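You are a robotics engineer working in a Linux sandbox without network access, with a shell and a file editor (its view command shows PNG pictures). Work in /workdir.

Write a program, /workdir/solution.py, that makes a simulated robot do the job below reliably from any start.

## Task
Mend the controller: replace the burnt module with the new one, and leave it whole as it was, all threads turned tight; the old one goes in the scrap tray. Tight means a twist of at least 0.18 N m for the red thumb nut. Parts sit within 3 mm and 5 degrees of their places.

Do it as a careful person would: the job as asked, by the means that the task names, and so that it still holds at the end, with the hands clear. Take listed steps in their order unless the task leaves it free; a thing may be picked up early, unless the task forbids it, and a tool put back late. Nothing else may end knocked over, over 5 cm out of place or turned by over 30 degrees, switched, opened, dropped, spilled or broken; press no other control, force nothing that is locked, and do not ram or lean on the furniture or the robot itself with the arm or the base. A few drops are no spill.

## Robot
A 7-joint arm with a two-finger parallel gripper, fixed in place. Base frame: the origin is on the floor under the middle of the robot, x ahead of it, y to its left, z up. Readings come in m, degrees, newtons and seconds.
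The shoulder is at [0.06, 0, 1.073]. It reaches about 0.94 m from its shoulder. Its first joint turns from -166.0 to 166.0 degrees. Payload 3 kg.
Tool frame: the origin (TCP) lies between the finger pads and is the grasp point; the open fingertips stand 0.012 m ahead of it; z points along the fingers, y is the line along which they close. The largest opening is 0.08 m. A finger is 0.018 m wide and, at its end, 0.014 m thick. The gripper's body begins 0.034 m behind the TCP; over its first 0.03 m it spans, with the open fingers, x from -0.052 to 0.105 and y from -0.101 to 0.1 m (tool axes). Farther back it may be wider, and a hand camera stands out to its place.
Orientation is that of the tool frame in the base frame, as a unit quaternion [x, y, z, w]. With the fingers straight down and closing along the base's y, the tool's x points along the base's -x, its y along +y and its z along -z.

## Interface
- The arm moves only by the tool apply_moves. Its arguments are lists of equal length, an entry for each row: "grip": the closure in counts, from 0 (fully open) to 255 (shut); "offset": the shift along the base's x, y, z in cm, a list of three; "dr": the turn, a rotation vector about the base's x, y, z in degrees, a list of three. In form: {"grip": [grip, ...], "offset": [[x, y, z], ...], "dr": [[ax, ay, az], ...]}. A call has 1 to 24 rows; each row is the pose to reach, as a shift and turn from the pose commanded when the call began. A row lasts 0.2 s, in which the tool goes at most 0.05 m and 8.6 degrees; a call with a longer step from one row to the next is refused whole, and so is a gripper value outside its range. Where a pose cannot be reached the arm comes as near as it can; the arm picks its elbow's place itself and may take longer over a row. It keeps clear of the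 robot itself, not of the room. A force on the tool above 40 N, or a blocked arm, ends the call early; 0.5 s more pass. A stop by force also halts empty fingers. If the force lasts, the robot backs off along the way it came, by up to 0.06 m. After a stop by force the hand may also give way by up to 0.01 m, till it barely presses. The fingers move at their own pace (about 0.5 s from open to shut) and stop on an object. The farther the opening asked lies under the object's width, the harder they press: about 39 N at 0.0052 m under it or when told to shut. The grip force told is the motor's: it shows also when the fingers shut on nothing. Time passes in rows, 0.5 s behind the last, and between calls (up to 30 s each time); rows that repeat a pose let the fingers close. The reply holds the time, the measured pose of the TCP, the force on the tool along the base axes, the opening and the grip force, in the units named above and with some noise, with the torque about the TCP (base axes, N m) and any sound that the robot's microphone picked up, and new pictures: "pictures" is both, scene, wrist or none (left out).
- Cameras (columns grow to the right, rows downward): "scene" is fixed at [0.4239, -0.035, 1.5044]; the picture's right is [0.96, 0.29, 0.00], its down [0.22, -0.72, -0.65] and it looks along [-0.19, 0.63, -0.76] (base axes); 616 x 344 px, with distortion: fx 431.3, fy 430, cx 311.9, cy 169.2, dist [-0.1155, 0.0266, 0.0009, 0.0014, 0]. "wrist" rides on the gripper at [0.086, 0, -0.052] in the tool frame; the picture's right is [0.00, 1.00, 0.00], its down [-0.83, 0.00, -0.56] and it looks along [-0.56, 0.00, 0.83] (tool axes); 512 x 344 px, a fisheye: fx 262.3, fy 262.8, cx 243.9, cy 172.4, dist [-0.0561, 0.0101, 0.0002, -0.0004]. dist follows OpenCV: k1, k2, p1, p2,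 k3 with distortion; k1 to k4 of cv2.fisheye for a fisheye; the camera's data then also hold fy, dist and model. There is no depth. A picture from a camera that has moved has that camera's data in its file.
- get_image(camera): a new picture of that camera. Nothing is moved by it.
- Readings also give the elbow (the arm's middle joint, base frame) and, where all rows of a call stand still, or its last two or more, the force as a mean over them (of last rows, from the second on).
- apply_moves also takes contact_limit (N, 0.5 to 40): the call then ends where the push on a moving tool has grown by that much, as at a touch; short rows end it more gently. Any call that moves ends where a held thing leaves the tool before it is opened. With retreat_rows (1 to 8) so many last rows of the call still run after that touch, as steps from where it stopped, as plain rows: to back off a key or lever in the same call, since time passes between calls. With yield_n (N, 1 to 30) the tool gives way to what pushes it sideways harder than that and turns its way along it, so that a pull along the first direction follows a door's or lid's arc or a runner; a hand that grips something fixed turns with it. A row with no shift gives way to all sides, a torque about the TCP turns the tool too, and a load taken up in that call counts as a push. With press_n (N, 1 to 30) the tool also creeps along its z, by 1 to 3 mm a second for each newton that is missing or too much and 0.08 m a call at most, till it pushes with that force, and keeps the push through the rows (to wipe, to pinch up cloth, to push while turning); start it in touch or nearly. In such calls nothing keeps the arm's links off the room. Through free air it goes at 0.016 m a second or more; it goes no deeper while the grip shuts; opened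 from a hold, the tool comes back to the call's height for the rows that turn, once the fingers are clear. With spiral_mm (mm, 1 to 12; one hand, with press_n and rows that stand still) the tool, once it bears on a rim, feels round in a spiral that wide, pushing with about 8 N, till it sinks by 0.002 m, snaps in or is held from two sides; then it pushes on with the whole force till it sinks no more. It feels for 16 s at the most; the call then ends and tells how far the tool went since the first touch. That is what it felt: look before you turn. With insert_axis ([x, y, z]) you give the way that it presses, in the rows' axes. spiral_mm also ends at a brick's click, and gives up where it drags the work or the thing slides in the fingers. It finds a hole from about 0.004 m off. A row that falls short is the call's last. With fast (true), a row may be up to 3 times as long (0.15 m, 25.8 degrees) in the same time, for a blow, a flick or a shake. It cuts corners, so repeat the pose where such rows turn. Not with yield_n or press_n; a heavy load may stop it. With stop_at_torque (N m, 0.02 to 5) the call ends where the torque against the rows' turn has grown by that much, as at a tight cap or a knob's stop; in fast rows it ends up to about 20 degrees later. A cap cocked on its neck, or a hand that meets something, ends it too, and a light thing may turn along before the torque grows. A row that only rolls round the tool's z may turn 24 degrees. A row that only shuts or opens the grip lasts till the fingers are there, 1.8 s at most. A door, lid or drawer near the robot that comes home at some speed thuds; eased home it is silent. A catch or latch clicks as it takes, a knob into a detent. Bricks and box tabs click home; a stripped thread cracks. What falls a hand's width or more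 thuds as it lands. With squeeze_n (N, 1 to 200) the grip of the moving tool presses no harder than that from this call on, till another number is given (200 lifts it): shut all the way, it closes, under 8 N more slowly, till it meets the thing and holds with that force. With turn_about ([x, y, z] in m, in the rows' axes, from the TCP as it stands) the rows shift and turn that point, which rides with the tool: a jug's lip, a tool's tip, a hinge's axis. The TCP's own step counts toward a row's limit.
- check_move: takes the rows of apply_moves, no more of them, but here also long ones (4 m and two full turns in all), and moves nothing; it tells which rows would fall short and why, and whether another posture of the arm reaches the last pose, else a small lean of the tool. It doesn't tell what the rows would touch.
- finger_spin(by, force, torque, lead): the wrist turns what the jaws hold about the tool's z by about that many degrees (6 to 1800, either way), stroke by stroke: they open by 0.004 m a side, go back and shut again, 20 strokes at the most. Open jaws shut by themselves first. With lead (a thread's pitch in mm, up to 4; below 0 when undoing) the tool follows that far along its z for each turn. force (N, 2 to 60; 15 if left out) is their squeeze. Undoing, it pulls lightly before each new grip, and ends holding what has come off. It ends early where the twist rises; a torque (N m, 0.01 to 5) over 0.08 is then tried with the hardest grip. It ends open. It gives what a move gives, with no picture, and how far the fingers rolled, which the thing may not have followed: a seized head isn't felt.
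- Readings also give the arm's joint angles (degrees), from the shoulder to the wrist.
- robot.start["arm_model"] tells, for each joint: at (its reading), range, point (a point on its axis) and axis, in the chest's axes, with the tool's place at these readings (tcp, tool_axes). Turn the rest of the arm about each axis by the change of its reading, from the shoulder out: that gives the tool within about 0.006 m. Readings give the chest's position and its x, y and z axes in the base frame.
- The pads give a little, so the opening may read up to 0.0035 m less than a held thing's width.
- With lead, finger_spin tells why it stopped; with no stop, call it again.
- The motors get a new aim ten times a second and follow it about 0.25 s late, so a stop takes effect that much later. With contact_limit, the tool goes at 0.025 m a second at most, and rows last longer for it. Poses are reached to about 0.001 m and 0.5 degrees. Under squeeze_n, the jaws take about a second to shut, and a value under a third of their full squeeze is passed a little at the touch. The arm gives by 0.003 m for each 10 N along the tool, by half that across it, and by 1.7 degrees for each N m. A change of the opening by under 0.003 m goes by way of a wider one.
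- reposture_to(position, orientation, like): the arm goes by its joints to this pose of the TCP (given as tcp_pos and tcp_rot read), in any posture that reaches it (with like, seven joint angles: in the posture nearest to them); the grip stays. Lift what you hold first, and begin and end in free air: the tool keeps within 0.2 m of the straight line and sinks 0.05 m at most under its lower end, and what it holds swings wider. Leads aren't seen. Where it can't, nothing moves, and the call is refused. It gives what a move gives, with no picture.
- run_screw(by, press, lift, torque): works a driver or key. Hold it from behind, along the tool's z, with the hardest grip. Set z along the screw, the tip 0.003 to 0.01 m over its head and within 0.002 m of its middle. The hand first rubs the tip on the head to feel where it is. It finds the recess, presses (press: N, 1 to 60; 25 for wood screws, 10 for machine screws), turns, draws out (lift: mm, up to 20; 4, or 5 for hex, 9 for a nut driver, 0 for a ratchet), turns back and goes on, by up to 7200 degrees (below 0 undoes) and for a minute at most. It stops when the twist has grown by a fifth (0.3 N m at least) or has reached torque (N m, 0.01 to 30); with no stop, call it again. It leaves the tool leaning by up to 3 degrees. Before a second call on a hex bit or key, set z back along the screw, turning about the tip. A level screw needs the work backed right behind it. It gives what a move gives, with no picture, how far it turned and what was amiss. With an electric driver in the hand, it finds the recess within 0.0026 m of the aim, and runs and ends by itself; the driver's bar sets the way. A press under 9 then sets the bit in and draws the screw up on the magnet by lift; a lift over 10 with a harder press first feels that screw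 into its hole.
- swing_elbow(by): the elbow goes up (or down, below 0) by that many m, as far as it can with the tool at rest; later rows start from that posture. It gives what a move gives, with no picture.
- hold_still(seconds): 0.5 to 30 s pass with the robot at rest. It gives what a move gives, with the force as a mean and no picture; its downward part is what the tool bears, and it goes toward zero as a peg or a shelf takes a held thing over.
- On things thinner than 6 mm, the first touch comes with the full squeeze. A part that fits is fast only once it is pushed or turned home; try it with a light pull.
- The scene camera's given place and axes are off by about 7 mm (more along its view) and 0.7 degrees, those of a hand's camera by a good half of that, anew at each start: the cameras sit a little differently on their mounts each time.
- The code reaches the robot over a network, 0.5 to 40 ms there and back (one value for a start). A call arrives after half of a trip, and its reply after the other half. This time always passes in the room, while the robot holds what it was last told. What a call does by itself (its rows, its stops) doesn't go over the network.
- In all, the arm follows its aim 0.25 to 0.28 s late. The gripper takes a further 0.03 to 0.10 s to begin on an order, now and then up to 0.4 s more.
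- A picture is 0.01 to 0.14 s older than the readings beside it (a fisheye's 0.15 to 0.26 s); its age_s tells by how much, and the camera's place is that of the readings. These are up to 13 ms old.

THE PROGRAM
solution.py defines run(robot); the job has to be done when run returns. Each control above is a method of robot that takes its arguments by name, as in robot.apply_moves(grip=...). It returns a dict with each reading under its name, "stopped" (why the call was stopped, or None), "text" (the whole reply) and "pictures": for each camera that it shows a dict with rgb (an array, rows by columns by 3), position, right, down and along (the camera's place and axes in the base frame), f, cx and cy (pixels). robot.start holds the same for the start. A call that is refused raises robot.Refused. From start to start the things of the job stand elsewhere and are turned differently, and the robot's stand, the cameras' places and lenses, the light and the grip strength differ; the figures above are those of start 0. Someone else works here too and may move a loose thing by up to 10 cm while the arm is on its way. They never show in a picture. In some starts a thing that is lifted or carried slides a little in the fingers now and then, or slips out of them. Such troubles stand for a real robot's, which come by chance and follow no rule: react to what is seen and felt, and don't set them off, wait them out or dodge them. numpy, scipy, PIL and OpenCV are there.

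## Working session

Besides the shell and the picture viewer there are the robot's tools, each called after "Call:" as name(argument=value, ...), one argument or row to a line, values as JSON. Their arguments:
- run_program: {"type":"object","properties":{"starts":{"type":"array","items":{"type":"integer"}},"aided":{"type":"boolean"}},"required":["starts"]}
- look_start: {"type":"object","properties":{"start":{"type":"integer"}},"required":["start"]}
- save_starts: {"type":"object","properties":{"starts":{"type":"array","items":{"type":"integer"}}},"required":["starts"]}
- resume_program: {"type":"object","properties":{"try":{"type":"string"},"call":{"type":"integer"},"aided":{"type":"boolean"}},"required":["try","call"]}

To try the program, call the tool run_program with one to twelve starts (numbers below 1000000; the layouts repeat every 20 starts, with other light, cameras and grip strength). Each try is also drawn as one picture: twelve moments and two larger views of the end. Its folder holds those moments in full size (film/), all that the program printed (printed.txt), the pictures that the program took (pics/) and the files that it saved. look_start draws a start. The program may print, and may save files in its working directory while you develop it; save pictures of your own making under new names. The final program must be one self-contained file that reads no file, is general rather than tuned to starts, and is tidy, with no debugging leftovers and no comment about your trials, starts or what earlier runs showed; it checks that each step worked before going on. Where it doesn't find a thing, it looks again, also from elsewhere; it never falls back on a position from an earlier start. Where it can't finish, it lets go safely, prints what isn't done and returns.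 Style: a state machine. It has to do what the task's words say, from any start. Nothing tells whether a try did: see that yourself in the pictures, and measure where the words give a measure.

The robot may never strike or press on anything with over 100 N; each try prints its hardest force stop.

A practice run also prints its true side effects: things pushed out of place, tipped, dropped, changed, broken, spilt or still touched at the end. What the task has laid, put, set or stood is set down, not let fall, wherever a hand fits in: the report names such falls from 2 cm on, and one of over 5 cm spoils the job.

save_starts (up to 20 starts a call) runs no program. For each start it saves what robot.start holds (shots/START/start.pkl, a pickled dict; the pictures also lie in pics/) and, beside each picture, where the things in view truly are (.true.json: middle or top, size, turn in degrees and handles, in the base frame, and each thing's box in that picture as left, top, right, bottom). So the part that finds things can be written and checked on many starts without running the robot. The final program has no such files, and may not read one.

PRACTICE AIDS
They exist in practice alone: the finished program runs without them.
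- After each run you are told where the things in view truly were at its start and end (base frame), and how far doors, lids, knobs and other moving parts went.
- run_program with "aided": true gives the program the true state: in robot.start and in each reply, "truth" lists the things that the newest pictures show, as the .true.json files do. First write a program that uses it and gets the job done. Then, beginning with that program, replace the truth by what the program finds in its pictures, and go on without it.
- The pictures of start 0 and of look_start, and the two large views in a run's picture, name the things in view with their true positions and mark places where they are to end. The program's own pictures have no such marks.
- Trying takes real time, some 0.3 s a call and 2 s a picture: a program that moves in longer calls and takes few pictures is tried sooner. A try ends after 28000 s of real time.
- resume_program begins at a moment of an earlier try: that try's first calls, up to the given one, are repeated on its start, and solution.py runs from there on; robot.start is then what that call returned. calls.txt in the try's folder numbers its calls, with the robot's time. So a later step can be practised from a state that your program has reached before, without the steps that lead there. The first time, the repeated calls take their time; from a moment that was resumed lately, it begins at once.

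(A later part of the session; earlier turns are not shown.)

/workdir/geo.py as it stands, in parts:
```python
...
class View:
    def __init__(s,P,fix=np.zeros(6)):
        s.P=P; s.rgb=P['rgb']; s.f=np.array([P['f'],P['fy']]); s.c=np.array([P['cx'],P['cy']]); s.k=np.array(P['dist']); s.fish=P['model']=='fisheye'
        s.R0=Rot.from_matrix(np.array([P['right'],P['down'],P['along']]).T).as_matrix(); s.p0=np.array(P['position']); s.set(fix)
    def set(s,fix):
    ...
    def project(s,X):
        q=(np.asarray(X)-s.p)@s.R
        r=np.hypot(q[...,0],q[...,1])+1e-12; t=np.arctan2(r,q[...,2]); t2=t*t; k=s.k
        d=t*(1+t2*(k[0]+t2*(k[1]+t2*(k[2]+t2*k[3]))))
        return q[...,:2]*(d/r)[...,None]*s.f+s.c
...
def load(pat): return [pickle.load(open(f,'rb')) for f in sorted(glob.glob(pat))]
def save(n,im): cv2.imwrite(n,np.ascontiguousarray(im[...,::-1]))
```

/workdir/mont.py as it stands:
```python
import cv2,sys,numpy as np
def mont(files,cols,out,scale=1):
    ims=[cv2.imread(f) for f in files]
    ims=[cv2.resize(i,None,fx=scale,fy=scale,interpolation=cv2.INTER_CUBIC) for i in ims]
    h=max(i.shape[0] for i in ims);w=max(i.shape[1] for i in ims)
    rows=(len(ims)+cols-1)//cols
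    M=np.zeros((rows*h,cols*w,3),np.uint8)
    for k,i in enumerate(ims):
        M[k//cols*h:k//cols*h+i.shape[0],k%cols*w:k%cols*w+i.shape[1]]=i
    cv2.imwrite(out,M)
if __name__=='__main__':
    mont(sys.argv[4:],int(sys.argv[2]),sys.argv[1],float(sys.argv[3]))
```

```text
go t=9.0 [0.7177, 0.3215, 0.9258] err [-0.3 -0.5 -0.1] yaw 45.1 [-13.4  13.4] F [0.2, 0.4, 0.2] T [0.0, 0.04, 0.03] gap 0.08 0.1 q3,7 15.0 -13.9 mean force: [-0.19, -0.24, 0.56]
go t=12.2 [0.7386, 0.2817, 0.9389] err [ 0.1 -0.5  0. ] yaw 130.1 [-0.  -0.1] F [0.6, 1.3, -0.6] T [-0.03, 0.0, -0.01] gap 0.08 0.1 q3,7 33.6 -94.6 mean force: [-0.17, -0.07, 0.14]
go t=15.4 [0.6839, 0.2882, 0.8923] err [-0.3  0.   1.4] yaw 44.9 [  9.7 -10. ] F [-0.4, -0.2, 0.9] T [-0.04, -0.01, 0.0] gap 0.08 0.0 q3,7 21.0 -14.4 mean force: [-0.13, 0.3, -0.03]
go t=16.4 [0.6831, 0.2876, 0.9315] err [-1.1 -0.6  0.6] yaw 44.9 [  9.7 -10. ] F [0.5, 0.9, -0.1] T [0.0, 0.0, 0.04] gap 0.08 0.0 q3,7 22.5 -15.4 
go t=18.4 [0.5886, 0.4533, 0.8779] err [-1.2  0.5 -1. ] yaw 45.0 [-4.1  4.4] F [-0.5, 0.4, 0.3] T [-0.01, -0.04, 0.01] gap 0.08 0.0 q3,7 20.9 4.8 mean force: [-0.38, 0.05, -0.7]
go t=21.2 [0.6294, 0.4099, 0.8859] err [ 0.3 -0.2  0.3] yaw 115.1 [7.2 3.3] F [0.7, 0.1, -0.5] T [0.01, 0.01, 0.02] gap 0.08 0.1 q3,7 36.5 -69.3 mean force: [-0.05, -0.11, 0.11]
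go t=25.6 [0.5437, 0.4823, 0.8857] err [0.3 0.3 0.1] yaw -15.0 [-2.  -7.6] F [-0.7, -0.8, 0.0] T [-0.04, 0.02, 0.0] gap 0.08 0.0 q3,7 7.3 71.7 mean force: [-0.26, -0.11, 0.11]
   TRUE new module [0.603, 0.466, 0.754] 178.0 0
   TRUE scrap tray None -68.0 None
   TRUE pink foam pad [0.502, 0.346, 0.746] -42.0 0
   TRUE scrap tray [0.578, 0.238, 0.752] -68.0 0

start 16: the program ran to its end; ended at 24 s after 17 calls; force stops 0; side effects: none; picture: runs/005_start16/film.png
truly, at the start (base frame, m): power module middle [0.499, 0.598, 0.799], turned -45.0 degrees; new module middle [0.644, 0.452, 0.754], turned -12.0 degrees; power module middle [0.569, 0.527, 0.799], turned -45.0 degrees; clamp bar middle [0.534, 0.562, 0.81], turned -45.0 degrees; red thumb nut middle [0.465, 0.631, 0.822], turned -45.0 degrees; red thumb nut middle [0.603, 0.493, 0.822], turned -45.0 degrees; burnt module middle [0.534, 0.562, 0.799], turned -45.0 degrees; scrap tray top [0.44, 0.465, 0.744], turned -132.0 degrees; scrap tray middle [0.44, 0.465, 0.752], turned -132.0 degrees; pink foam pad middle [0.325, 0.594, 0.746], turned -42.0 degrees; heater controller block middle [0.534, 0.562, 0.782], turned -45.0 degrees
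truly, at the end (base frame, m): power module middle [0.499, 0.598, 0.799], turned -45.0 degrees; new module middle [0.644, 0.452, 0.754], turned -12.0 degrees; power module middle [0.569, 0.527, 0.799], turned -45.0 degrees; clamp bar middle [0.534, 0.562, 0.81], turned -45.0 degrees; red thumb nut middle [0.465, 0.631, 0.822], turned -45.0 degrees; red thumb nut middle [0.603, 0.493, 0.822], turned -45.0 degrees; burnt module middle [0.534, 0.562, 0.799], turned -45.0 degrees; scrap tray top [0.44, 0.465, 0.744], turned -132.0 degrees; heater controller block middle [0.534, 0.562, 0.782], turned -45.0 degrees; scrap tray middle [0.44, 0.465, 0.752], turned -132.0 degrees; leaflet middle [0.707, 0.728, 0.873], turned -53.0 degrees; pink foam pad middle [0.325, 0.594, 0.746], turned -42.0 degrees
go t=2.1 [0.483, 0.5114, 1.0219] err [-1.2 -0.8 -0.3] yaw 45.2 [-4.3  4.3] F [-0.9, 0.2, 0.5] T [-0.02, -0.02, -0.01] gap 0.0802 0.1 q3,7 1.8 5.3 mean force: [0.46, 0.36, -0.07]
go t=4.9 [0.4939, 0.575, 0.9388] err [ 0.1 -1.6 -0.1] yaw -19.9 [ 0.1 -0. ] F [0.6, -0.8, -0.1] T [-0.02, 0.0, 0.03] gap 0.0802 0.0 q3,7 -6.8 70.2 mean force: [-0.19, 0.48, -0.44]
go t=7.3 [0.5346, 0.5676, 0.9271] err [-6.4 -1.4  1.2] yaw 38.0 [-12.   11.8] F [0.4, 0.0, 0.0] T [0.02, 0.0, 0.0] gap 0.0802 0.1 q3,7 2.8 12.3 out of reach, approached as far as the arm can: row 9 (row 9: the arm is stretched; short by 0.007 m and 7.0 degrees)
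go t=10.5 [0.5545, 0.5286, 0.94] err [-7.  -0.6  1.1] yaw 122.9 [1.6 1.2] F [-0.5, -1.2, 1.2] T [0.0, 0.04, -0.01] gap 0.0802 0.1 q3,7 16.5 -71.2 mean force: [0.04, -0.12, 0.31]
go t=13.7 [0.5001, 0.5342, 0.8923] err [-7.1 -1.   1.4] yaw 37.9 [ 11.5 -11.5] F [0.4, -0.5, 0.3] T [0.01, 0.02, -0.02] gap 0.0802 0.0 q3,7 -2.5 13.8 mean force: [-0.12, -0.39, 0.09]
go t=14.6 [0.5004, 0.5349, 0.9327] err [-6.8 -0.3  1.8] yaw 37.9 [ 11.5 -11.5] F [-0.5, 0.7, -1.0] T [-0.01, 0.0, 0.02] gap 0.0802 0.0 q3,7 -2.4 13.8 
go t=16.6 [0.6225, 0.4372, 0.8793] err [-8.3 -1.6  0.4] yaw 38.1 [-2.7  2.9] F [-0.6, 0.0, -0.4] T [0.0, 0.05, -0.02] gap 0.0802 0.0 q3,7 -2.4 -0.9 mean force: [0.26, -0.74, -0.13]
go t=19.3 [0.6636, 0.3954, 0.8872] err [-6.5 -0.7  1.6] yaw 108.1 [9.2 4.4] F [0.7, -0.2, -0.6] T [0.01, -0.03, -0.02] gap 0.0802 0.0 q3,7 15.6 -77.3 mean force: [0.23, 0.34, 0.1]
go t=23.7 [0.578, 0.4679, 0.8867] err [-6.4 -0.1  1.1] yaw -22.1 [-2.6 -9.9] F [0.6, 0.5, -0.6] T [-0.02, -0.02, 0.03] gap 0.0802 0.1 q3,7 -19.0 64.6 mean force: [0.19, -0.13, 0.23]
   TRUE new module [0.644, 0.452, 0.754] -12.0 0
   TRUE scrap tray None -132.0 None
   TRUE scrap tray [0.44, 0.465, 0.752] -132.0 0
   TRUE pink foam pad [0.325, 0.594, 0.746] -42.0 0

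start 17: the program ran to its end; ended at 25 s after 17 calls; force stops 0; side effects: none; picture: runs/005_start17/film.png
truly, at the start (base frame, m): power module middle [0.322, 0.633, 0.799], turned -45.0 degrees; new module middle [0.337, 0.742, 0.754], turned -150.0 degrees; power module middle [0.392, 0.562, 0.799], turned -45.0 degrees; clamp bar middle [0.357, 0.598, 0.81], turned -45.0 degrees; red thumb nut middle [0.288, 0.667, 0.822], turned -45.0 degrees; red thumb nut middle [0.426, 0.528, 0.822], turned -45.0 degrees; burnt module middle [0.357, 0.598, 0.799], turned -45.0 degrees; scrap tray top [0.274, 0.495, 0.744], turned 172.0 degrees; scrap tray middle [0.274, 0.495, 0.752], turned 172.0 degrees; pink foam pad middle [0.148, 0.629, 0.746], turned -42.0 degrees; heater controller block middle [0.357, 0.598, 0.782], turned -45.0 degrees
truly, at the end (base frame, m): power module middle [0.322, 0.633, 0.799], turned -45.0 degrees; new module middle [0.337, 0.742, 0.754], turned -150.0 degrees; power module middle [0.392, 0.562, 0.799], turned -45.0 degrees; clamp bar middle [0.357, 0.598, 0.81], turned -45.0 degrees; red thumb nut middle [0.288, 0.667, 0.822], turned -45.0 degrees; red thumb nut middle [0.426, 0.528, 0.822], turned -45.0 degrees; burnt module middle [0.357, 0.598, 0.799], turned -45.0 degrees; scrap tray top [0.274, 0.495, 0.744], turned 172.0 degrees; heater controller block middle [0.357, 0.598, 0.782], turned -45.0 degrees; pink foam pad middle [0.148, 0.629, 0.746], turned -42.0 degrees; orange plug middle [0.113, 0.843, 0.746], turned -45.0 degrees; leaflet middle [0.525, 0.803, 0.873], turned -40.0 degrees; orange plug middle [0.079, 0.877, 0.746], turned -45.0 degrees; orange lead middle [0.022, 0.785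, 0.743]; scrap tray middle [0.274, 0.495, 0.752], turned 172.0 degrees; black plug middle [0.041, 0.909, 0.746], turned -45.0 degrees
go t=2.4 [0.3077, 0.5483, 1.0226] err [0.5 0.1 0.4] yaw 45.1 [-4.2  4.1] F [0.0, 0.6, 0.1] T [0.0, 0.01, 0.0] gap 0.0796 0.1 q3,7 2.3 19.4 mean force: [0.49, 0.58, -0.03]
go t=5.1 [0.3165, 0.6126, 0.9392] err [-0.3 -0.   0.3] yaw -19.8 [-0.1  0. ] F [0.0, -0.6, 0.7] T [-0.02, 0.01, 0.01] gap 0.0796 0.0 q3,7 -6.7 84.6 mean force: [0.28, 0.36, -0.22]
go t=7.9 [0.3643, 0.6044, 0.9258] err [ 0.3 -0.6 -0.1] yaw 45.1 [-13.4  13.6] F [0.1, 0.1, -0.6] T [0.01, -0.02, -0.01] gap 0.0796 0.0 q3,7 5.8 16.9 mean force: [-0.11, -0.03, 0.0]
go t=11.1 [0.3845, 0.565, 0.9391] err [-0.  -0.2  0.2] yaw 130.1 [ 0.1 -0.2] F [0.1, 1.0, -0.4] T [0.03, -0.01, -0.02] gap 0.0796 0.1 q3,7 17.0 -63.8 mean force: [0.03, 0.22, -0.06]
go t=14.3 [0.3296, 0.5711, 0.891] err [-0.6 -0.1  0.1] yaw 44.9 [  9.8 -10. ] F [-1.0, 0.1, 0.2] T [-0.01, -0.05, 0.02] gap 0.0796 0.0 q3,7 -0.6 29.7 mean force: [0.33, -0.21, 0.1]
go t=15.3 [0.3299, 0.5712, 0.931] err [-0.3  0.   0.1] yaw 45.0 [  9.9 -10. ] F [-0.1, -0.2, -0.5] T [-0.01, 0.03, -0.03] gap 0.0796 0.1 q3,7 0.3 28.5 
go t=17.3 [0.3237, 0.7289, 0.8788] err [-0.1  0.1 -0.1] yaw 45.0 [-4.3  4.2] F [0.3, 0.0, -1.1] T [0.04, -0.02, -0.02] gap 0.0796 0.0 q3,7 3.9 25.0 mean force: [0.01, -0.09, 0.45]
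go t=20.1 [0.3632, 0.6856, 0.8856] err [ 0.1 -0.5  0. ] yaw 114.9 [7.4 3.5] F [0.4, 0.1, -0.4] T [-0.01, -0.01, 0.05] gap 0.0796 0.0 q3,7 18.3 -45.9 mean force: [-0.01, -0.46, -0.01]
go t=24.5 [0.2775, 0.7581, 0.8855] err [ 0.1  0.1 -0.1] yaw -15.0 [-1.8 -7.7] F [0.3, 0.0, 0.0] T [0.01, -0.02, -0.02] gap 0.0796 0.0 q3,7 -9.6 90.8 mean force: [0.22, 0.08, 0.53]
   TRUE new module [0.337, 0.742, 0.754] -150.0 0
   TRUE scrap tray None 172.0 None
   TRUE pink foam pad [0.148, 0.629, 0.746] -42.0 0
   TRUE scrap tray [0.274, 0.495, 0.752] 172.0 0
```

```bash
cd /workdir; ls runs; grep -h -i -e stopped -e short -e TRUE runs/0{05..16}*/printed.txt | grep -v -e tray -e pad | cut -c1-300
```

```text
002_start5
003_start5
004_start5
005_start0
005_start1
005_start12
005_start16
005_start17
005_start2
005_start3
005_start4
005_start6
005_start7
005_start8
005_start9
   TRUE new module [0.276, 0.613, 0.754] 85.0 0
   TRUE new module [0.173, 0.744, 0.754] -79.0 0
   TRUE new module [0.603, 0.466, 0.754] 178.0 0
go t=7.3 [0.5346, 0.5676, 0.9271] err [-6.4 -1.4  1.2] yaw 38.0 [-12.   11.8] F [0.4, 0.0, 0.0] T [0.02, 0.0, 0.0] gap 0.0802 0.1 q3,7 2.8 12.3 out of reach, approached as far as the arm can: row 9 (row 9: the arm is stretched; short by 0.007 m and 7.0 degrees)
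   TRUE new module [0.644, 0.452, 0.754] -12.0 0
   TRUE new module [0.337, 0.742, 0.754] -150.0 0
   TRUE new module [0.308, 0.678, 0.754] 158.0 0
   TRUE new module [0.178, 0.545, 0.76] 13.0 18
go t=8.3 [0.4734, 0.6292, 0.9274] err [-6.6 -5.7  1.5] yaw 79.0 [-15.8   0.1] F [0.9, 0.0, 0.0] T [0.0, 0.01, 0.01] gap 0.0799 0.1 q3,7 -6.0 -21.2 out of reach, approached as far as the arm can: row 8 (row 8: the arm is stretched; short by 0.004 m and 4.0 degrees)
   TRUE new module [0.341, 0.514, 0.766] -176.0 0
   TRUE new module [0.23, 0.594, 0.754] -75.0 0
   TRUE new module [0.275, 0.637, 0.766] -123.0 0
go t=8.3 [0.2691, 0.7251, 0.9288] err [-10.9  -9.8   2.9] yaw 72.0 [-13.4  -0.1] F [-0.6, 0.3, 0.0] T [-0.04, -0.02, 0.0] gap 0.0799 0.0 q3,7 4.9 4.0 out of reach, approached as far as the arm can: row 7 (row 7: the arm is stretched; short by 0.004 m and 4.0 degrees)
   TRUE new module [0.182, 0.529, 0.754] -155.0 0
go t=24.8 [0.5859, 0.6066, 0.8858] err [ -0.2 -16.8   0.2] yaw -40.9 [-4.7 -4. ] F [-0.3, -0.2, 0.0] T [-0.01, -0.01, 0.02] gap 0.0799 0.1 q3,7 -22.9 88.1 out of reach, approached as far as the arm can: row 15 (row 15: the arm is stretched; short by 0.005 m and 4.0 degrees)
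   TRUE new module [0.617, 0.57, 0.754] -148.0 0grep: runs/006*/printed.txt: No such file or directory
grep: runs/007*/printed.txt: No such file or directory
grep: runs/008*/printed.txt: No such file or directory
grep: runs/009*/printed.txt: No such file or directory
grep: runs/010*/printed.txt: No such file or directory
grep: runs/011*/printed.txt: No such file or directory
grep: runs/012*/printed.txt: No such file or directory
grep: runs/013*/printed.txt: No such file or directory
grep: runs/014*/printed.txt: No such file or directory
grep: runs/015*/printed.txt: No such file or directory
grep: runs/016*/printed.txt: No such file or directory
```

```bash
cd /workdir; python3 mont.py v/a.png 4 0.92 runs/005_start{0,1,2,3,4,6,7,8,9,12,16,17}/x00*.png
python3 - <<'E'
from geo import *
rows=[]
for s in (0,1,2,3,4,6,7,8,9,12,16,17):
    Ps=load(f'runs/005_start{s}/x0[567]*.pkl'); r=[]
    for P in Ps:
        m=[t for t in P['truth'] if t['name']=='new module'][0]['centre']
        v=View(P); x,y=v.project(np.array(m)).astype(int)
        r.append(cv2.resize(P['rgb'][y-45:y+45,x-45:x+45],None,fx=3.3,fy=3.3,interpolation=cv2.INTER_CUBIC))
    rows.append(np.hstack(r))
save('v/b.png',np.vstack([np.hstack(rows[i:i+2]) for i in range(0,12,2)]))
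E
```

```text
(no output)
```

View /workdir/v/a.png

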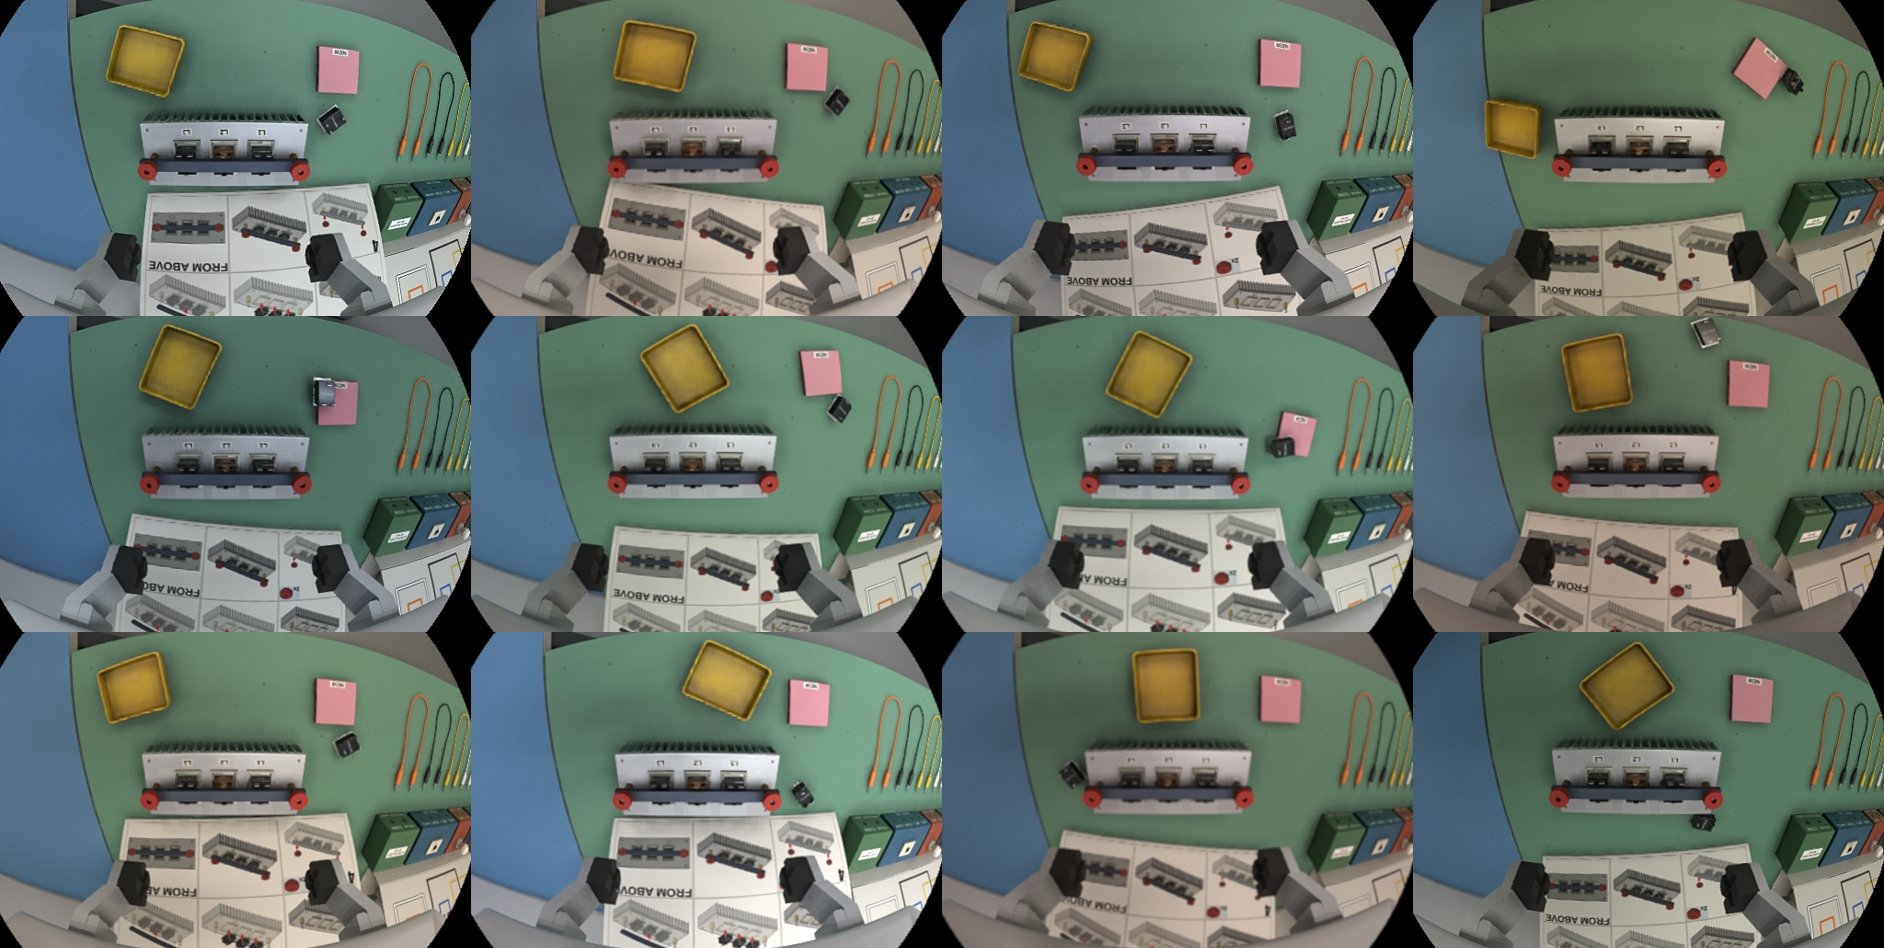

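View /workdir/v/b.png

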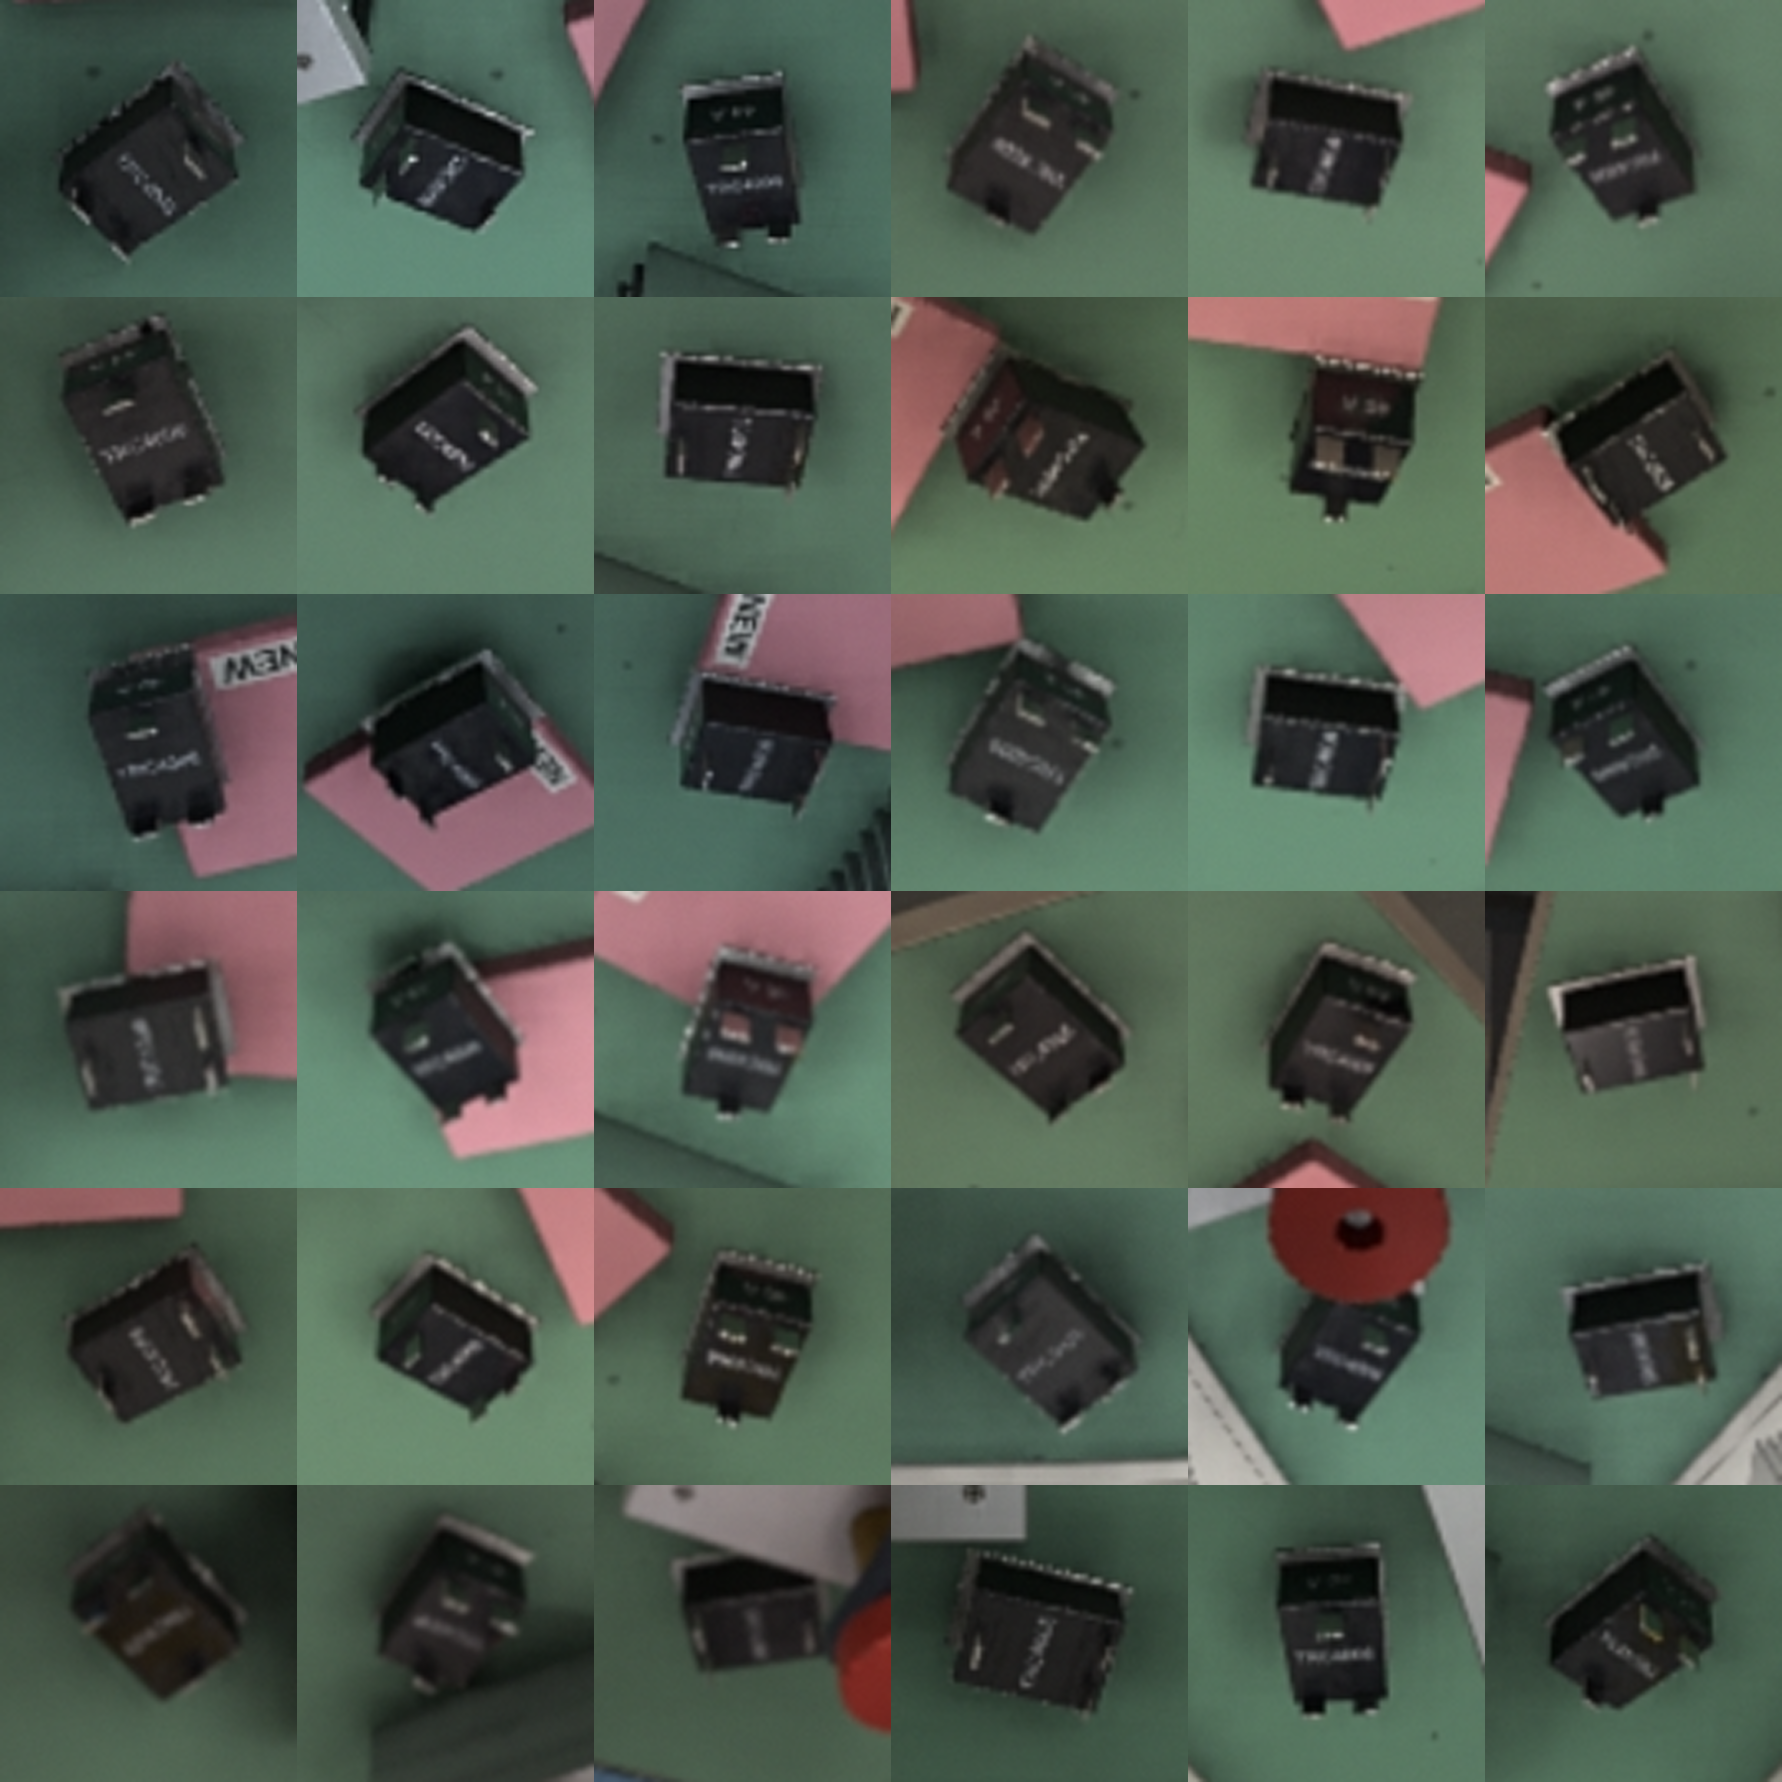

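```bash
cd /workdir; python3 - <<'E'
from geo import *
np.set_printoptions(precision=2,suppress=True,linewidth=220)
for s in (0,1,2,3,4,6,7,8,9,12,16,17):
    P=load(f'runs/005_start{s}/x02*.pkl')[0]; v=View(P); T=P['truth']
    b=[t for t in T if t['name']=='clamp bar'][0]; c=np.array(b['centre']); c[2]=0; y=np.radians(b['yaw']); u=np.array([np.cos(y),np.sin(y),0]); n=np.array([-u[1],u[0],0])
    B=lambda x,y,z:c+x*u+y*n+[0,0,z]
    pts={'nut':B(.098,.008,.83),'bar':B(.03,0,.815),'blk':B(.08,-.035,.785),'mat':B(0.0,-0.075,.74)}
    out=''
    P0=load(f'runs/005_start{s}/x00*.pkl')[0]; v0=View(P0)
    def col(v,X):
        x,y=v.project(np.array(X)).astype(int); c=v.rgb[y-1:y+2,x-1:x+2].reshape(-1,3).mean(0)+4
        return '%3d %5.2f %5.2f |'%(c[1],np.log(c[0]/c[1]),np.log(c[2]/c[1]))
    for k,X in pts.items(): out+=k+' '+col(v,X)
    for t in P0['truth']:
        if t['name']=='pink foam pad': out+='pad '+col(v0,t['centre'])
        if t['name']=='scrap tray' and 'top' in t: out+='tray '+col(v0,t['top'])
    print('%2d'%s,out,P['f'],P['cx'],P['cy'])
E
```

```text
 0 nut  39  0.92 -0.07 |bar  68 -0.14  0.16 |blk 178 -0.06  0.06 |mat 115 -0.31 -0.12 |tray 149  0.14 -0.85 |pad 150  0.32  0.09 | 262.3 243.9 172.4
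 1 nut  53  0.98 -0.12 |bar  72 -0.05  0.14 |blk 181  0.04  0.01 |mat 117 -0.19 -0.17 |tray 142  0.24 -0.98 |pad 141  0.42  0.04 | 262.3 243.9 172.4
 2 nut  58  0.47 -0.12 |bar  61 -0.07  0.16 |blk 156  0.02  0.04 |mat 109 -0.22 -0.14 |tray 128  0.22 -1.01 |pad 145  0.39  0.06 | 262.3 243.9 172.4
 3 nut  49  0.88 -0.18 |bar  58 -0.03  0.06 |blk 190  0.04 -0.07 |mat 100 -0.20 -0.23 |tray 135  0.22 -1.08 |pad 131  0.41 -0.03 | 262.3 243.9 172.4
 4 nut  44  0.95 -0.06 |bar  59 -0.15  0.21 |blk 138 -0.05  0.08 |mat  90 -0.32 -0.10 |tray 130  0.15 -0.97 |pad 106  0.26  0.11 | 262.3 243.9 172.4
 6 nut  51  0.87 -0.09 |bar  66 -0.12  0.14 |blk 188 -0.03  0.02 |mat  95 -0.24 -0.15 |tray 146  0.15 -0.82 |pad 154  0.34  0.05 | 262.3 243.9 172.4
 7 nut  56  0.83 -0.08 |bar  72 -0.11  0.13 |blk 206 -0.03  0.02 |mat  87 -0.24 -0.14 |tray 143  0.17 -0.97 |pad 145  0.35  0.06 | 262.3 243.9 172.4
 8 nut  52  0.96 -0.17 |bar  65  0.00  0.08 |blk 181  0.07 -0.02 |mat  92 -0.16 -0.20 |tray 118  0.27 -1.07 |pad 122  0.45  0.01 | 262.3 243.9 172.4
 9 nut  46  0.97 -0.15 |bar  65 -0.06  0.09 |blk 165  0.03 -0.01 |mat 106 -0.23 -0.19 |tray 148  0.22 -0.88 |pad 149  0.41  0.02 | 262.3 243.9 172.4
12 nut  56  0.88 -0.05 |bar  68 -0.09  0.16 |blk 193 -0.02  0.05 |mat 115 -0.25 -0.13 |tray 171  0.16 -0.70 |pad 166  0.36  0.07 | 262.3 243.9 172.4
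16 nut  81 -0.13 -0.20 |bar  53 -0.03  0.12 |blk 136  0.06  0.00 |mat  70 -0.17 -0.17 |tray 130  0.24 -0.86 |pad 132  0.43  0.03 | 262.3 243.9 172.4
17 nut  50  0.90 -0.11 |bar  69 -0.10  0.13 |blk 178 -0.01 -0.00 |mat  88 -0.24 -0.17 |tray 114  0.19 -0.94 |pad 124  0.36  0.03 | 262.3 243.9 172.4
```

```bash
cd /workdir; cat > vis.py <<'E'
import numpy as np
import cv2
from scipy import ndimage
from scipy.optimize import least_squares
from scipy.spatial.transform import Rotation

UP = np.array([0.0, 0.0, 1.0])
BLOCK_HALF = np.array([0.115, 0.050])
BLOCK_HEIGHT = 0.045
STUD_X = 0.098
NUT_RADIUS, NUT_HEIGHT = 0.013, 0.015
BAR_SEAT, NUT_SEAT = 0.020, 0.030


def unit(v):
    return v / (np.linalg.norm(v, axis=-1, keepdims=True) + 1e-12)


class Pose:
    """A place and an orientation."""

    def __init__(self, p, R=np.eye(3)):
        self.p, self.R = np.array(p, float), np.array(R, float)

    @staticmethod
    def level(p, yaw):
        return Pose(p, Rotation.from_euler("z", yaw, degrees=True).as_matrix())

    @property
    def yaw(self):
        return np.degrees(np.arctan2(self.R[1, 0], self.R[0, 0]))

    def at(self, points):
        return np.asarray(points, float) @ self.R.T + self.p

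    def local(self, points):
        return (np.asarray(points, float) - self.p) @ self.R

    def __mul__(self, other):
        return Pose(self.at(other.p), self.R @ other.R)

    def inverse(self):
        return Pose(-self.p @ self.R, self.R.T)

    def nudged(self, step):
        """Shifted by step[:3] and turned by step[3:] (radians), both in its own axes."""
        return self * Pose(step[:3], Rotation.from_rotvec(step[3:6]).as_matrix())


class View:
    def __init__(self, picture, mount_error=np.zeros(6)):
        self.rgb = picture["rgb"]
        self.focal = np.array([picture["f"], picture.get("fy", picture["f"])])
        self.centre = np.array([picture["cx"], picture["cy"]])
        self.dist = np.array(picture.get("dist", np.zeros(5)), float)
        self.fisheye = picture.get("model") == "fisheye"
        axes = np.array([picture["right"], picture["down"], picture["along"]]).T
        self.nominal = Pose(picture["position"], Rotation.from_matrix(axes).as_matrix())
        self.camera = self.nominal.nudged(mount_error)
        log = np.log(self.rgb.astype(np.float32) + 6)
        self.light = log.mean(2)
        self.green = log[..., 1] - (log[..., 0] + log[..., 2]) / 2
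        self.warm = (log[..., 0] - log[..., 2]) / 2

    def project(self, points, camera=None):
        q = (camera or self.camera).local(points)
        k = self.dist
        r = np.hypot(q[..., 0], q[..., 1]) + 1e-12
        if self.fisheye:
            t = np.arctan2(r, q[..., 2])
            s = t * t
            bent = t * (1 + s * (k[0] + s * (k[1] + s * (k[2] + s * k[3]))))
        else:
            t = r / np.maximum(q[..., 2], 1e-6)
            s = t * t
            bent = t * (1 + s * (k[0] + s * k[1]))
        return q[..., :2] * (bent / r)[..., None] * self.focal + self.centre

    def ray(self, pixels):
        m = (np.asarray(pixels, float) - self.centre) / self.focal
        k = self.dist
        bent = np.linalg.norm(m, axis=-1) + 1e-12
        t = bent
        for _ in range(8):
            s = t * t
            t = bent / (1 + s * (k[0] + s * (k[1] + (s * (k[2] + s * k[3]) if self.fisheye else 0))))
        angle = t if self.fisheye else np.arctan(t)
        q = np.concatenate([m * (np.sin(angle) / bent)[..., None], np.cos(angle)[..., None]], -1)
        return q @ self.camera.R.T

    def on_level(self, pixels, z):
        d = self.ray(pixels)
        return self.camera.p + d * ((z - self.camera.p[2]) / np.minimum(d[..., 2], -1e-3))[..., None]

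    def sample(self, image, pixels, outside=0.0):
        return ndimage.map_coordinates(image.astype(np.float32), [pixels[..., 1], pixels[..., 0]], order=1, cval=outside)

    def inside(self, pixels, margin=4):
        h, w = self.light.shape
        ok = (pixels[..., 0] > margin) & (pixels[..., 0] < w - 1 - margin) & (pixels[..., 1] > margin) & (pixels[..., 1] < h - 1 - margin)
        return ok


def edge_matches(view, image, points, inward, reach, least):
    """Where `image` rises most steeply along `inward`, near each model point: (kept, pixel, normal)."""
    px = view.project(points)
    eps = 1e-4
    along = unit(view.project(points + eps * inward[1]) - px)
    normal = np.stack([-along[:, 1], along[:, 0]], 1)
    normal *= np.sign(np.sum(normal * (view.project(points + eps * inward[0]) - px), 1))[:, None]
    steps = np.arange(-reach - 1, reach + 1.01, 0.25)
    grid = px[:, None, None] + normal[:, None, None] * steps[None, :, None, None] + along[:, None, None] * np.array([-1.0, 0, 1])[None, None, :, None]
    slope = ndimage.gaussian_filter1d(view.sample(image, grid).mean(2), 2.5, axis=1, order=1, mode="nearest") * 4
    best = np.argmax(slope[:, 4:-4], 1) + 4
    rows = np.arange(len(px))
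    a, b, c = slope[rows, best - 1], slope[rows, best], slope[rows, best + 1]
    shift = steps[best] + 0.25 * 0.5 * (a - c) / np.minimum(a - 2 * b + c, -1e-9)
    kept = (b > least) & (b >= a) & (b >= c) & view.inside(px, reach + 3)
    return kept, px + normal * shift[:, None], normal
E
cat > t_cal.py <<'E'
from vis import *
from geo import load,save
import time
np.set_printoptions(precision=2,suppress=True,linewidth=220)
def rim():
    P,I,T=[],[],[]
    for sy in(-1,1):
        for x in np.linspace(-.11,.11,45): P.append([x,sy*.05,0]); I.append([0,-sy,0]); T.append([1,0,0])
    for sx in(-1,1):
        for y in np.linspace(-.046,.046,24): P.append([sx*.115,y,0]); I.append([-sx,0,0]); T.append([0,1,0])
    return np.array(P),np.array(I,float),np.array(T,float)
P,I,T=rim()
def blobs(v):
    m=(v.green<-0.25)&(v.warm>0.33)
    m=ndimage.binary_fill_holes(ndimage.binary_closing(m,iterations=1))
    n,l,st,c=cv2.connectedComponentsWithStats(m.astype(np.uint8))
    return [(c[i],st[i,4]) for i in range(1,n) if st[i,4]>40]
def hidden(v,blk,pts):
    # bar + nuts
    o=blk.local(v.camera.p); d=pts-o
    out=np.zeros(len(pts),bool)
    for lo,hi in [([-.114,-.011,.018],[.114,.011,.032]),([-.114,-.016,.03],[-.082,.016,.047]),([.082,-.016,.03],[.114,.016,.047]),([-.066,-.02,0.001],[.066,.02,.03])]:
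        t0=(np.array(lo)-o)/d; t1=(np.array(hi)-o)/d
        out|=(np.minimum(t0,t1).max(1)<np.minimum(np.maximum(t0,t1).min(1),1))
    return out
def run(s,sel=(0,1,2,3,4),draw=False):
    Ps=load(f'runs/005_start{s}/x0[0-4]*.pkl'); Vs=[View(Ps[i]) for i in sel]
    b=[t for t in Ps[0]['truth'] if t['name']=='clamp bar'][0]
    tr=Pose.level([b['centre'][0],b['centre'][1],.785],b['yaw'])
    g=tr.local([0,0,.785]); g=np.round(g/0.005)*0.005
    x=np.r_[np.zeros(6),tr.p,tr.yaw,0]
    nuts=np.array([[-.098,0,.0375],[.098,0,.0375]])
    obs=[]
    for v in Vs:
        bl=blobs(v)
        for k in range(2):
            p=v.project(tr.at(nuts[k])); c=min(bl,key=lambda b:np.linalg.norm(b[0]-p))
            if np.linalg.norm(c[0]-p)<20 and v.inside(p,20): obs.append((v,k,c[0]))
    def rn(x):
        blk=Pose.level(x[6:9],x[9])
        return np.concatenate([v.project(blk.at(nuts[k]),v.nominal.nudged(x[:6]))-c for v,k,c in obs])
    prior=lambda x: np.r_[x[:3]/0.004,x[3:6]/0.007]*0.3
    sc=np.r_[[1e-3]*9,0.1,1]
    x=least_squares(lambda x:np.r_[rn(x),prior(x),x[10]],x,x_scale=sc,loss='soft_l1').x
    x0=x.copy()
    for reach in (4,2):
        blk=Pose.level(x[6:9],x[9]); E=[]
        for v in Vs:
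            v.camera=v.nominal.nudged(x[:6])
            k,px,n=edge_matches(v,v.light*0.5-v.green*1.5,blk.at(P),(I@blk.R.T,T@blk.R.T),reach,0.05)
            k&=~hidden(v,blk,P); E.append((v,P[k],px[k],n[k]))
        def re(x):
            blk=Pose.level(x[6:9],x[9])
            return np.concatenate([np.sum((v.project(blk.at(p),v.nominal.nudged(x[:6]))-px)*n,1)-x[10] for v,p,px,n in E])
        x=least_squares(lambda x:np.r_[re(x)*0.5,rn(x),prior(x)],x,x_scale=sc,loss='cauchy',f_scale=0.3).x
    blk=Pose.level(x[6:9],x[9]); ex=Pose.level([0,0,0],b['yaw']).at(-g*[1,1,0])+[0,0,.785]
    print('%2d'%s,'cam',x[:3]*1e3,np.degrees(x[3:6]),'blk err',(x[6:9]-ex)*1e3,'%.2f'%(x[9]-b['yaw']),'bias %.2f'%x[10],'edge med %.2f n=%d nut rms %.2f'%(np.median(abs(re(x))),len(re(x)),np.std(rn(x))),' coarse',(x0[6:9]-ex)*1e3,(x0[:3]-x[:3])*1e3)
    return x
if __name__=='__main__':
    t=time.time(); X={}
    for s in (0,1,2,3,4,6,7,8,9,12,16,17): X[s]=run(s)
    print(time.time()-t); import pickle; pickle.dump(X,open('cal005.pkl','wb'))
E
python3 t_cal.py
```

```text
 0 cam [ 0.9  -3.61 -0.91] [ 0.15 -0.06  0.05] blk err [ 0.08  0.25 -0.8 ] -0.21 bias 0.06 edge med 0.21 n=545 nut rms 1.21  coarse [0.   0.44 1.35] [ 0.15 -0.37  0.46]
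 1 cam [ 1.56 -1.09 -2.14] [-0.42  0.44  0.2 ] blk err [ 0.49  0.42 -0.49] 0.09 bias 0.55 edge med 0.21 n=551 nut rms 1.25  coarse [0.33 0.53 1.35] [ 0.09 -0.27  1.19]
 2 cam [-0.98  3.91  8.57] [0.1  0.61 0.12] blk err [-0.04 -0.59 -1.23] 0.01 bias 0.19 edge med 0.15 n=543 nut rms 1.27  coarse [-0.17 -0.59  1.02] [ 0.21 -0.18  0.48]
 3 cam [-1.57 -0.62  4.29] [-0.16 -0.22 -0.24] blk err [-0.11 -0.31  0.35] -0.21 bias 0.03 edge med 0.18 n=560 nut rms 1.01  coarse [-0.11 -0.16  2.2 ] [ 0.02 -0.25  0.12]
 4 cam [-1.75  1.57 -3.99] [ 0.09 -0.04  0.02] blk err [0.21 0.73 2.6 ] -0.15 bias 0.32 edge med 0.25 n=550 nut rms 1.33  coarse [-0.16  0.85  3.3 ] [-0.24 -1.35  1.91]
 6 cam [ 2.02 -1.48 -1.35] [-0.45  0.24  0.3 ] blk err [ 0.61 -0.42 -0.15] -0.05 bias 0.17 edge med 0.13 n=564 nut rms 1.15  coarse [ 0.51 -0.19  1.46] [-0.32 -0.31  0.75]
 7 cam [-0.42 -0.86 -3.17] [-0.16  0.29 -0.15] blk err [ 0.37  0.36 -0.59] -0.12 bias 0.39 edge med 0.13 n=563 nut rms 1.17  coarse [0.33 0.47 1.59] [0.26 0.02 0.57]
 8 cam [ 0.83 -0.27 -4.56] [-0.23  0.01 -0.13] blk err [-1.03  0.08 -1.13] 0.05 bias 0.33 edge med 0.18 n=553 nut rms 1.11  coarse [-1.31  0.26  0.26] [ 0.53 -0.74  0.87]
 9 cam [-1.67 -3.95 -9.12] [-0.31  0.17  0.01] blk err [-0.95 -0.31 -0.47] 0.09 bias 0.28 edge med 0.13 n=555 nut rms 1.05  coarse [-0.95 -0.15  1.31] [-0.29 -0.51  0.64]
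12 cam [-2.82 -0.1  -7.86] [ 0.23  0.1  -0.04] blk err [-0.13  0.37  0.12] 0.00 bias 0.47 edge med 0.23 n=557 nut rms 1.36  coarse [-0.46  0.48  1.78] [-0.04 -0.12  1.49]
16 cam [-1.02  9.32 -4.75] [ 0.53 -0.28  0.11] blk err [ 0.87 -0.38  2.46] 0.13 bias 0.58 edge med 0.18 n=563 nut rms 1.21  coarse [ 0.53 -0.11  3.64] [ 0.34 -0.97  1.11]
17 cam [ 0.64 -1.75  2.52] [-0.41  0.28 -0.3 ] blk err [ 0.37 -0.3   0.06] -0.15 bias 0.15 edge med 0.15 n=556 nut rms 1.15  coarse [ 0.26 -0.1   2.1 ] [ 0.06 -0.17  0.51]
2.4961817264556885
```

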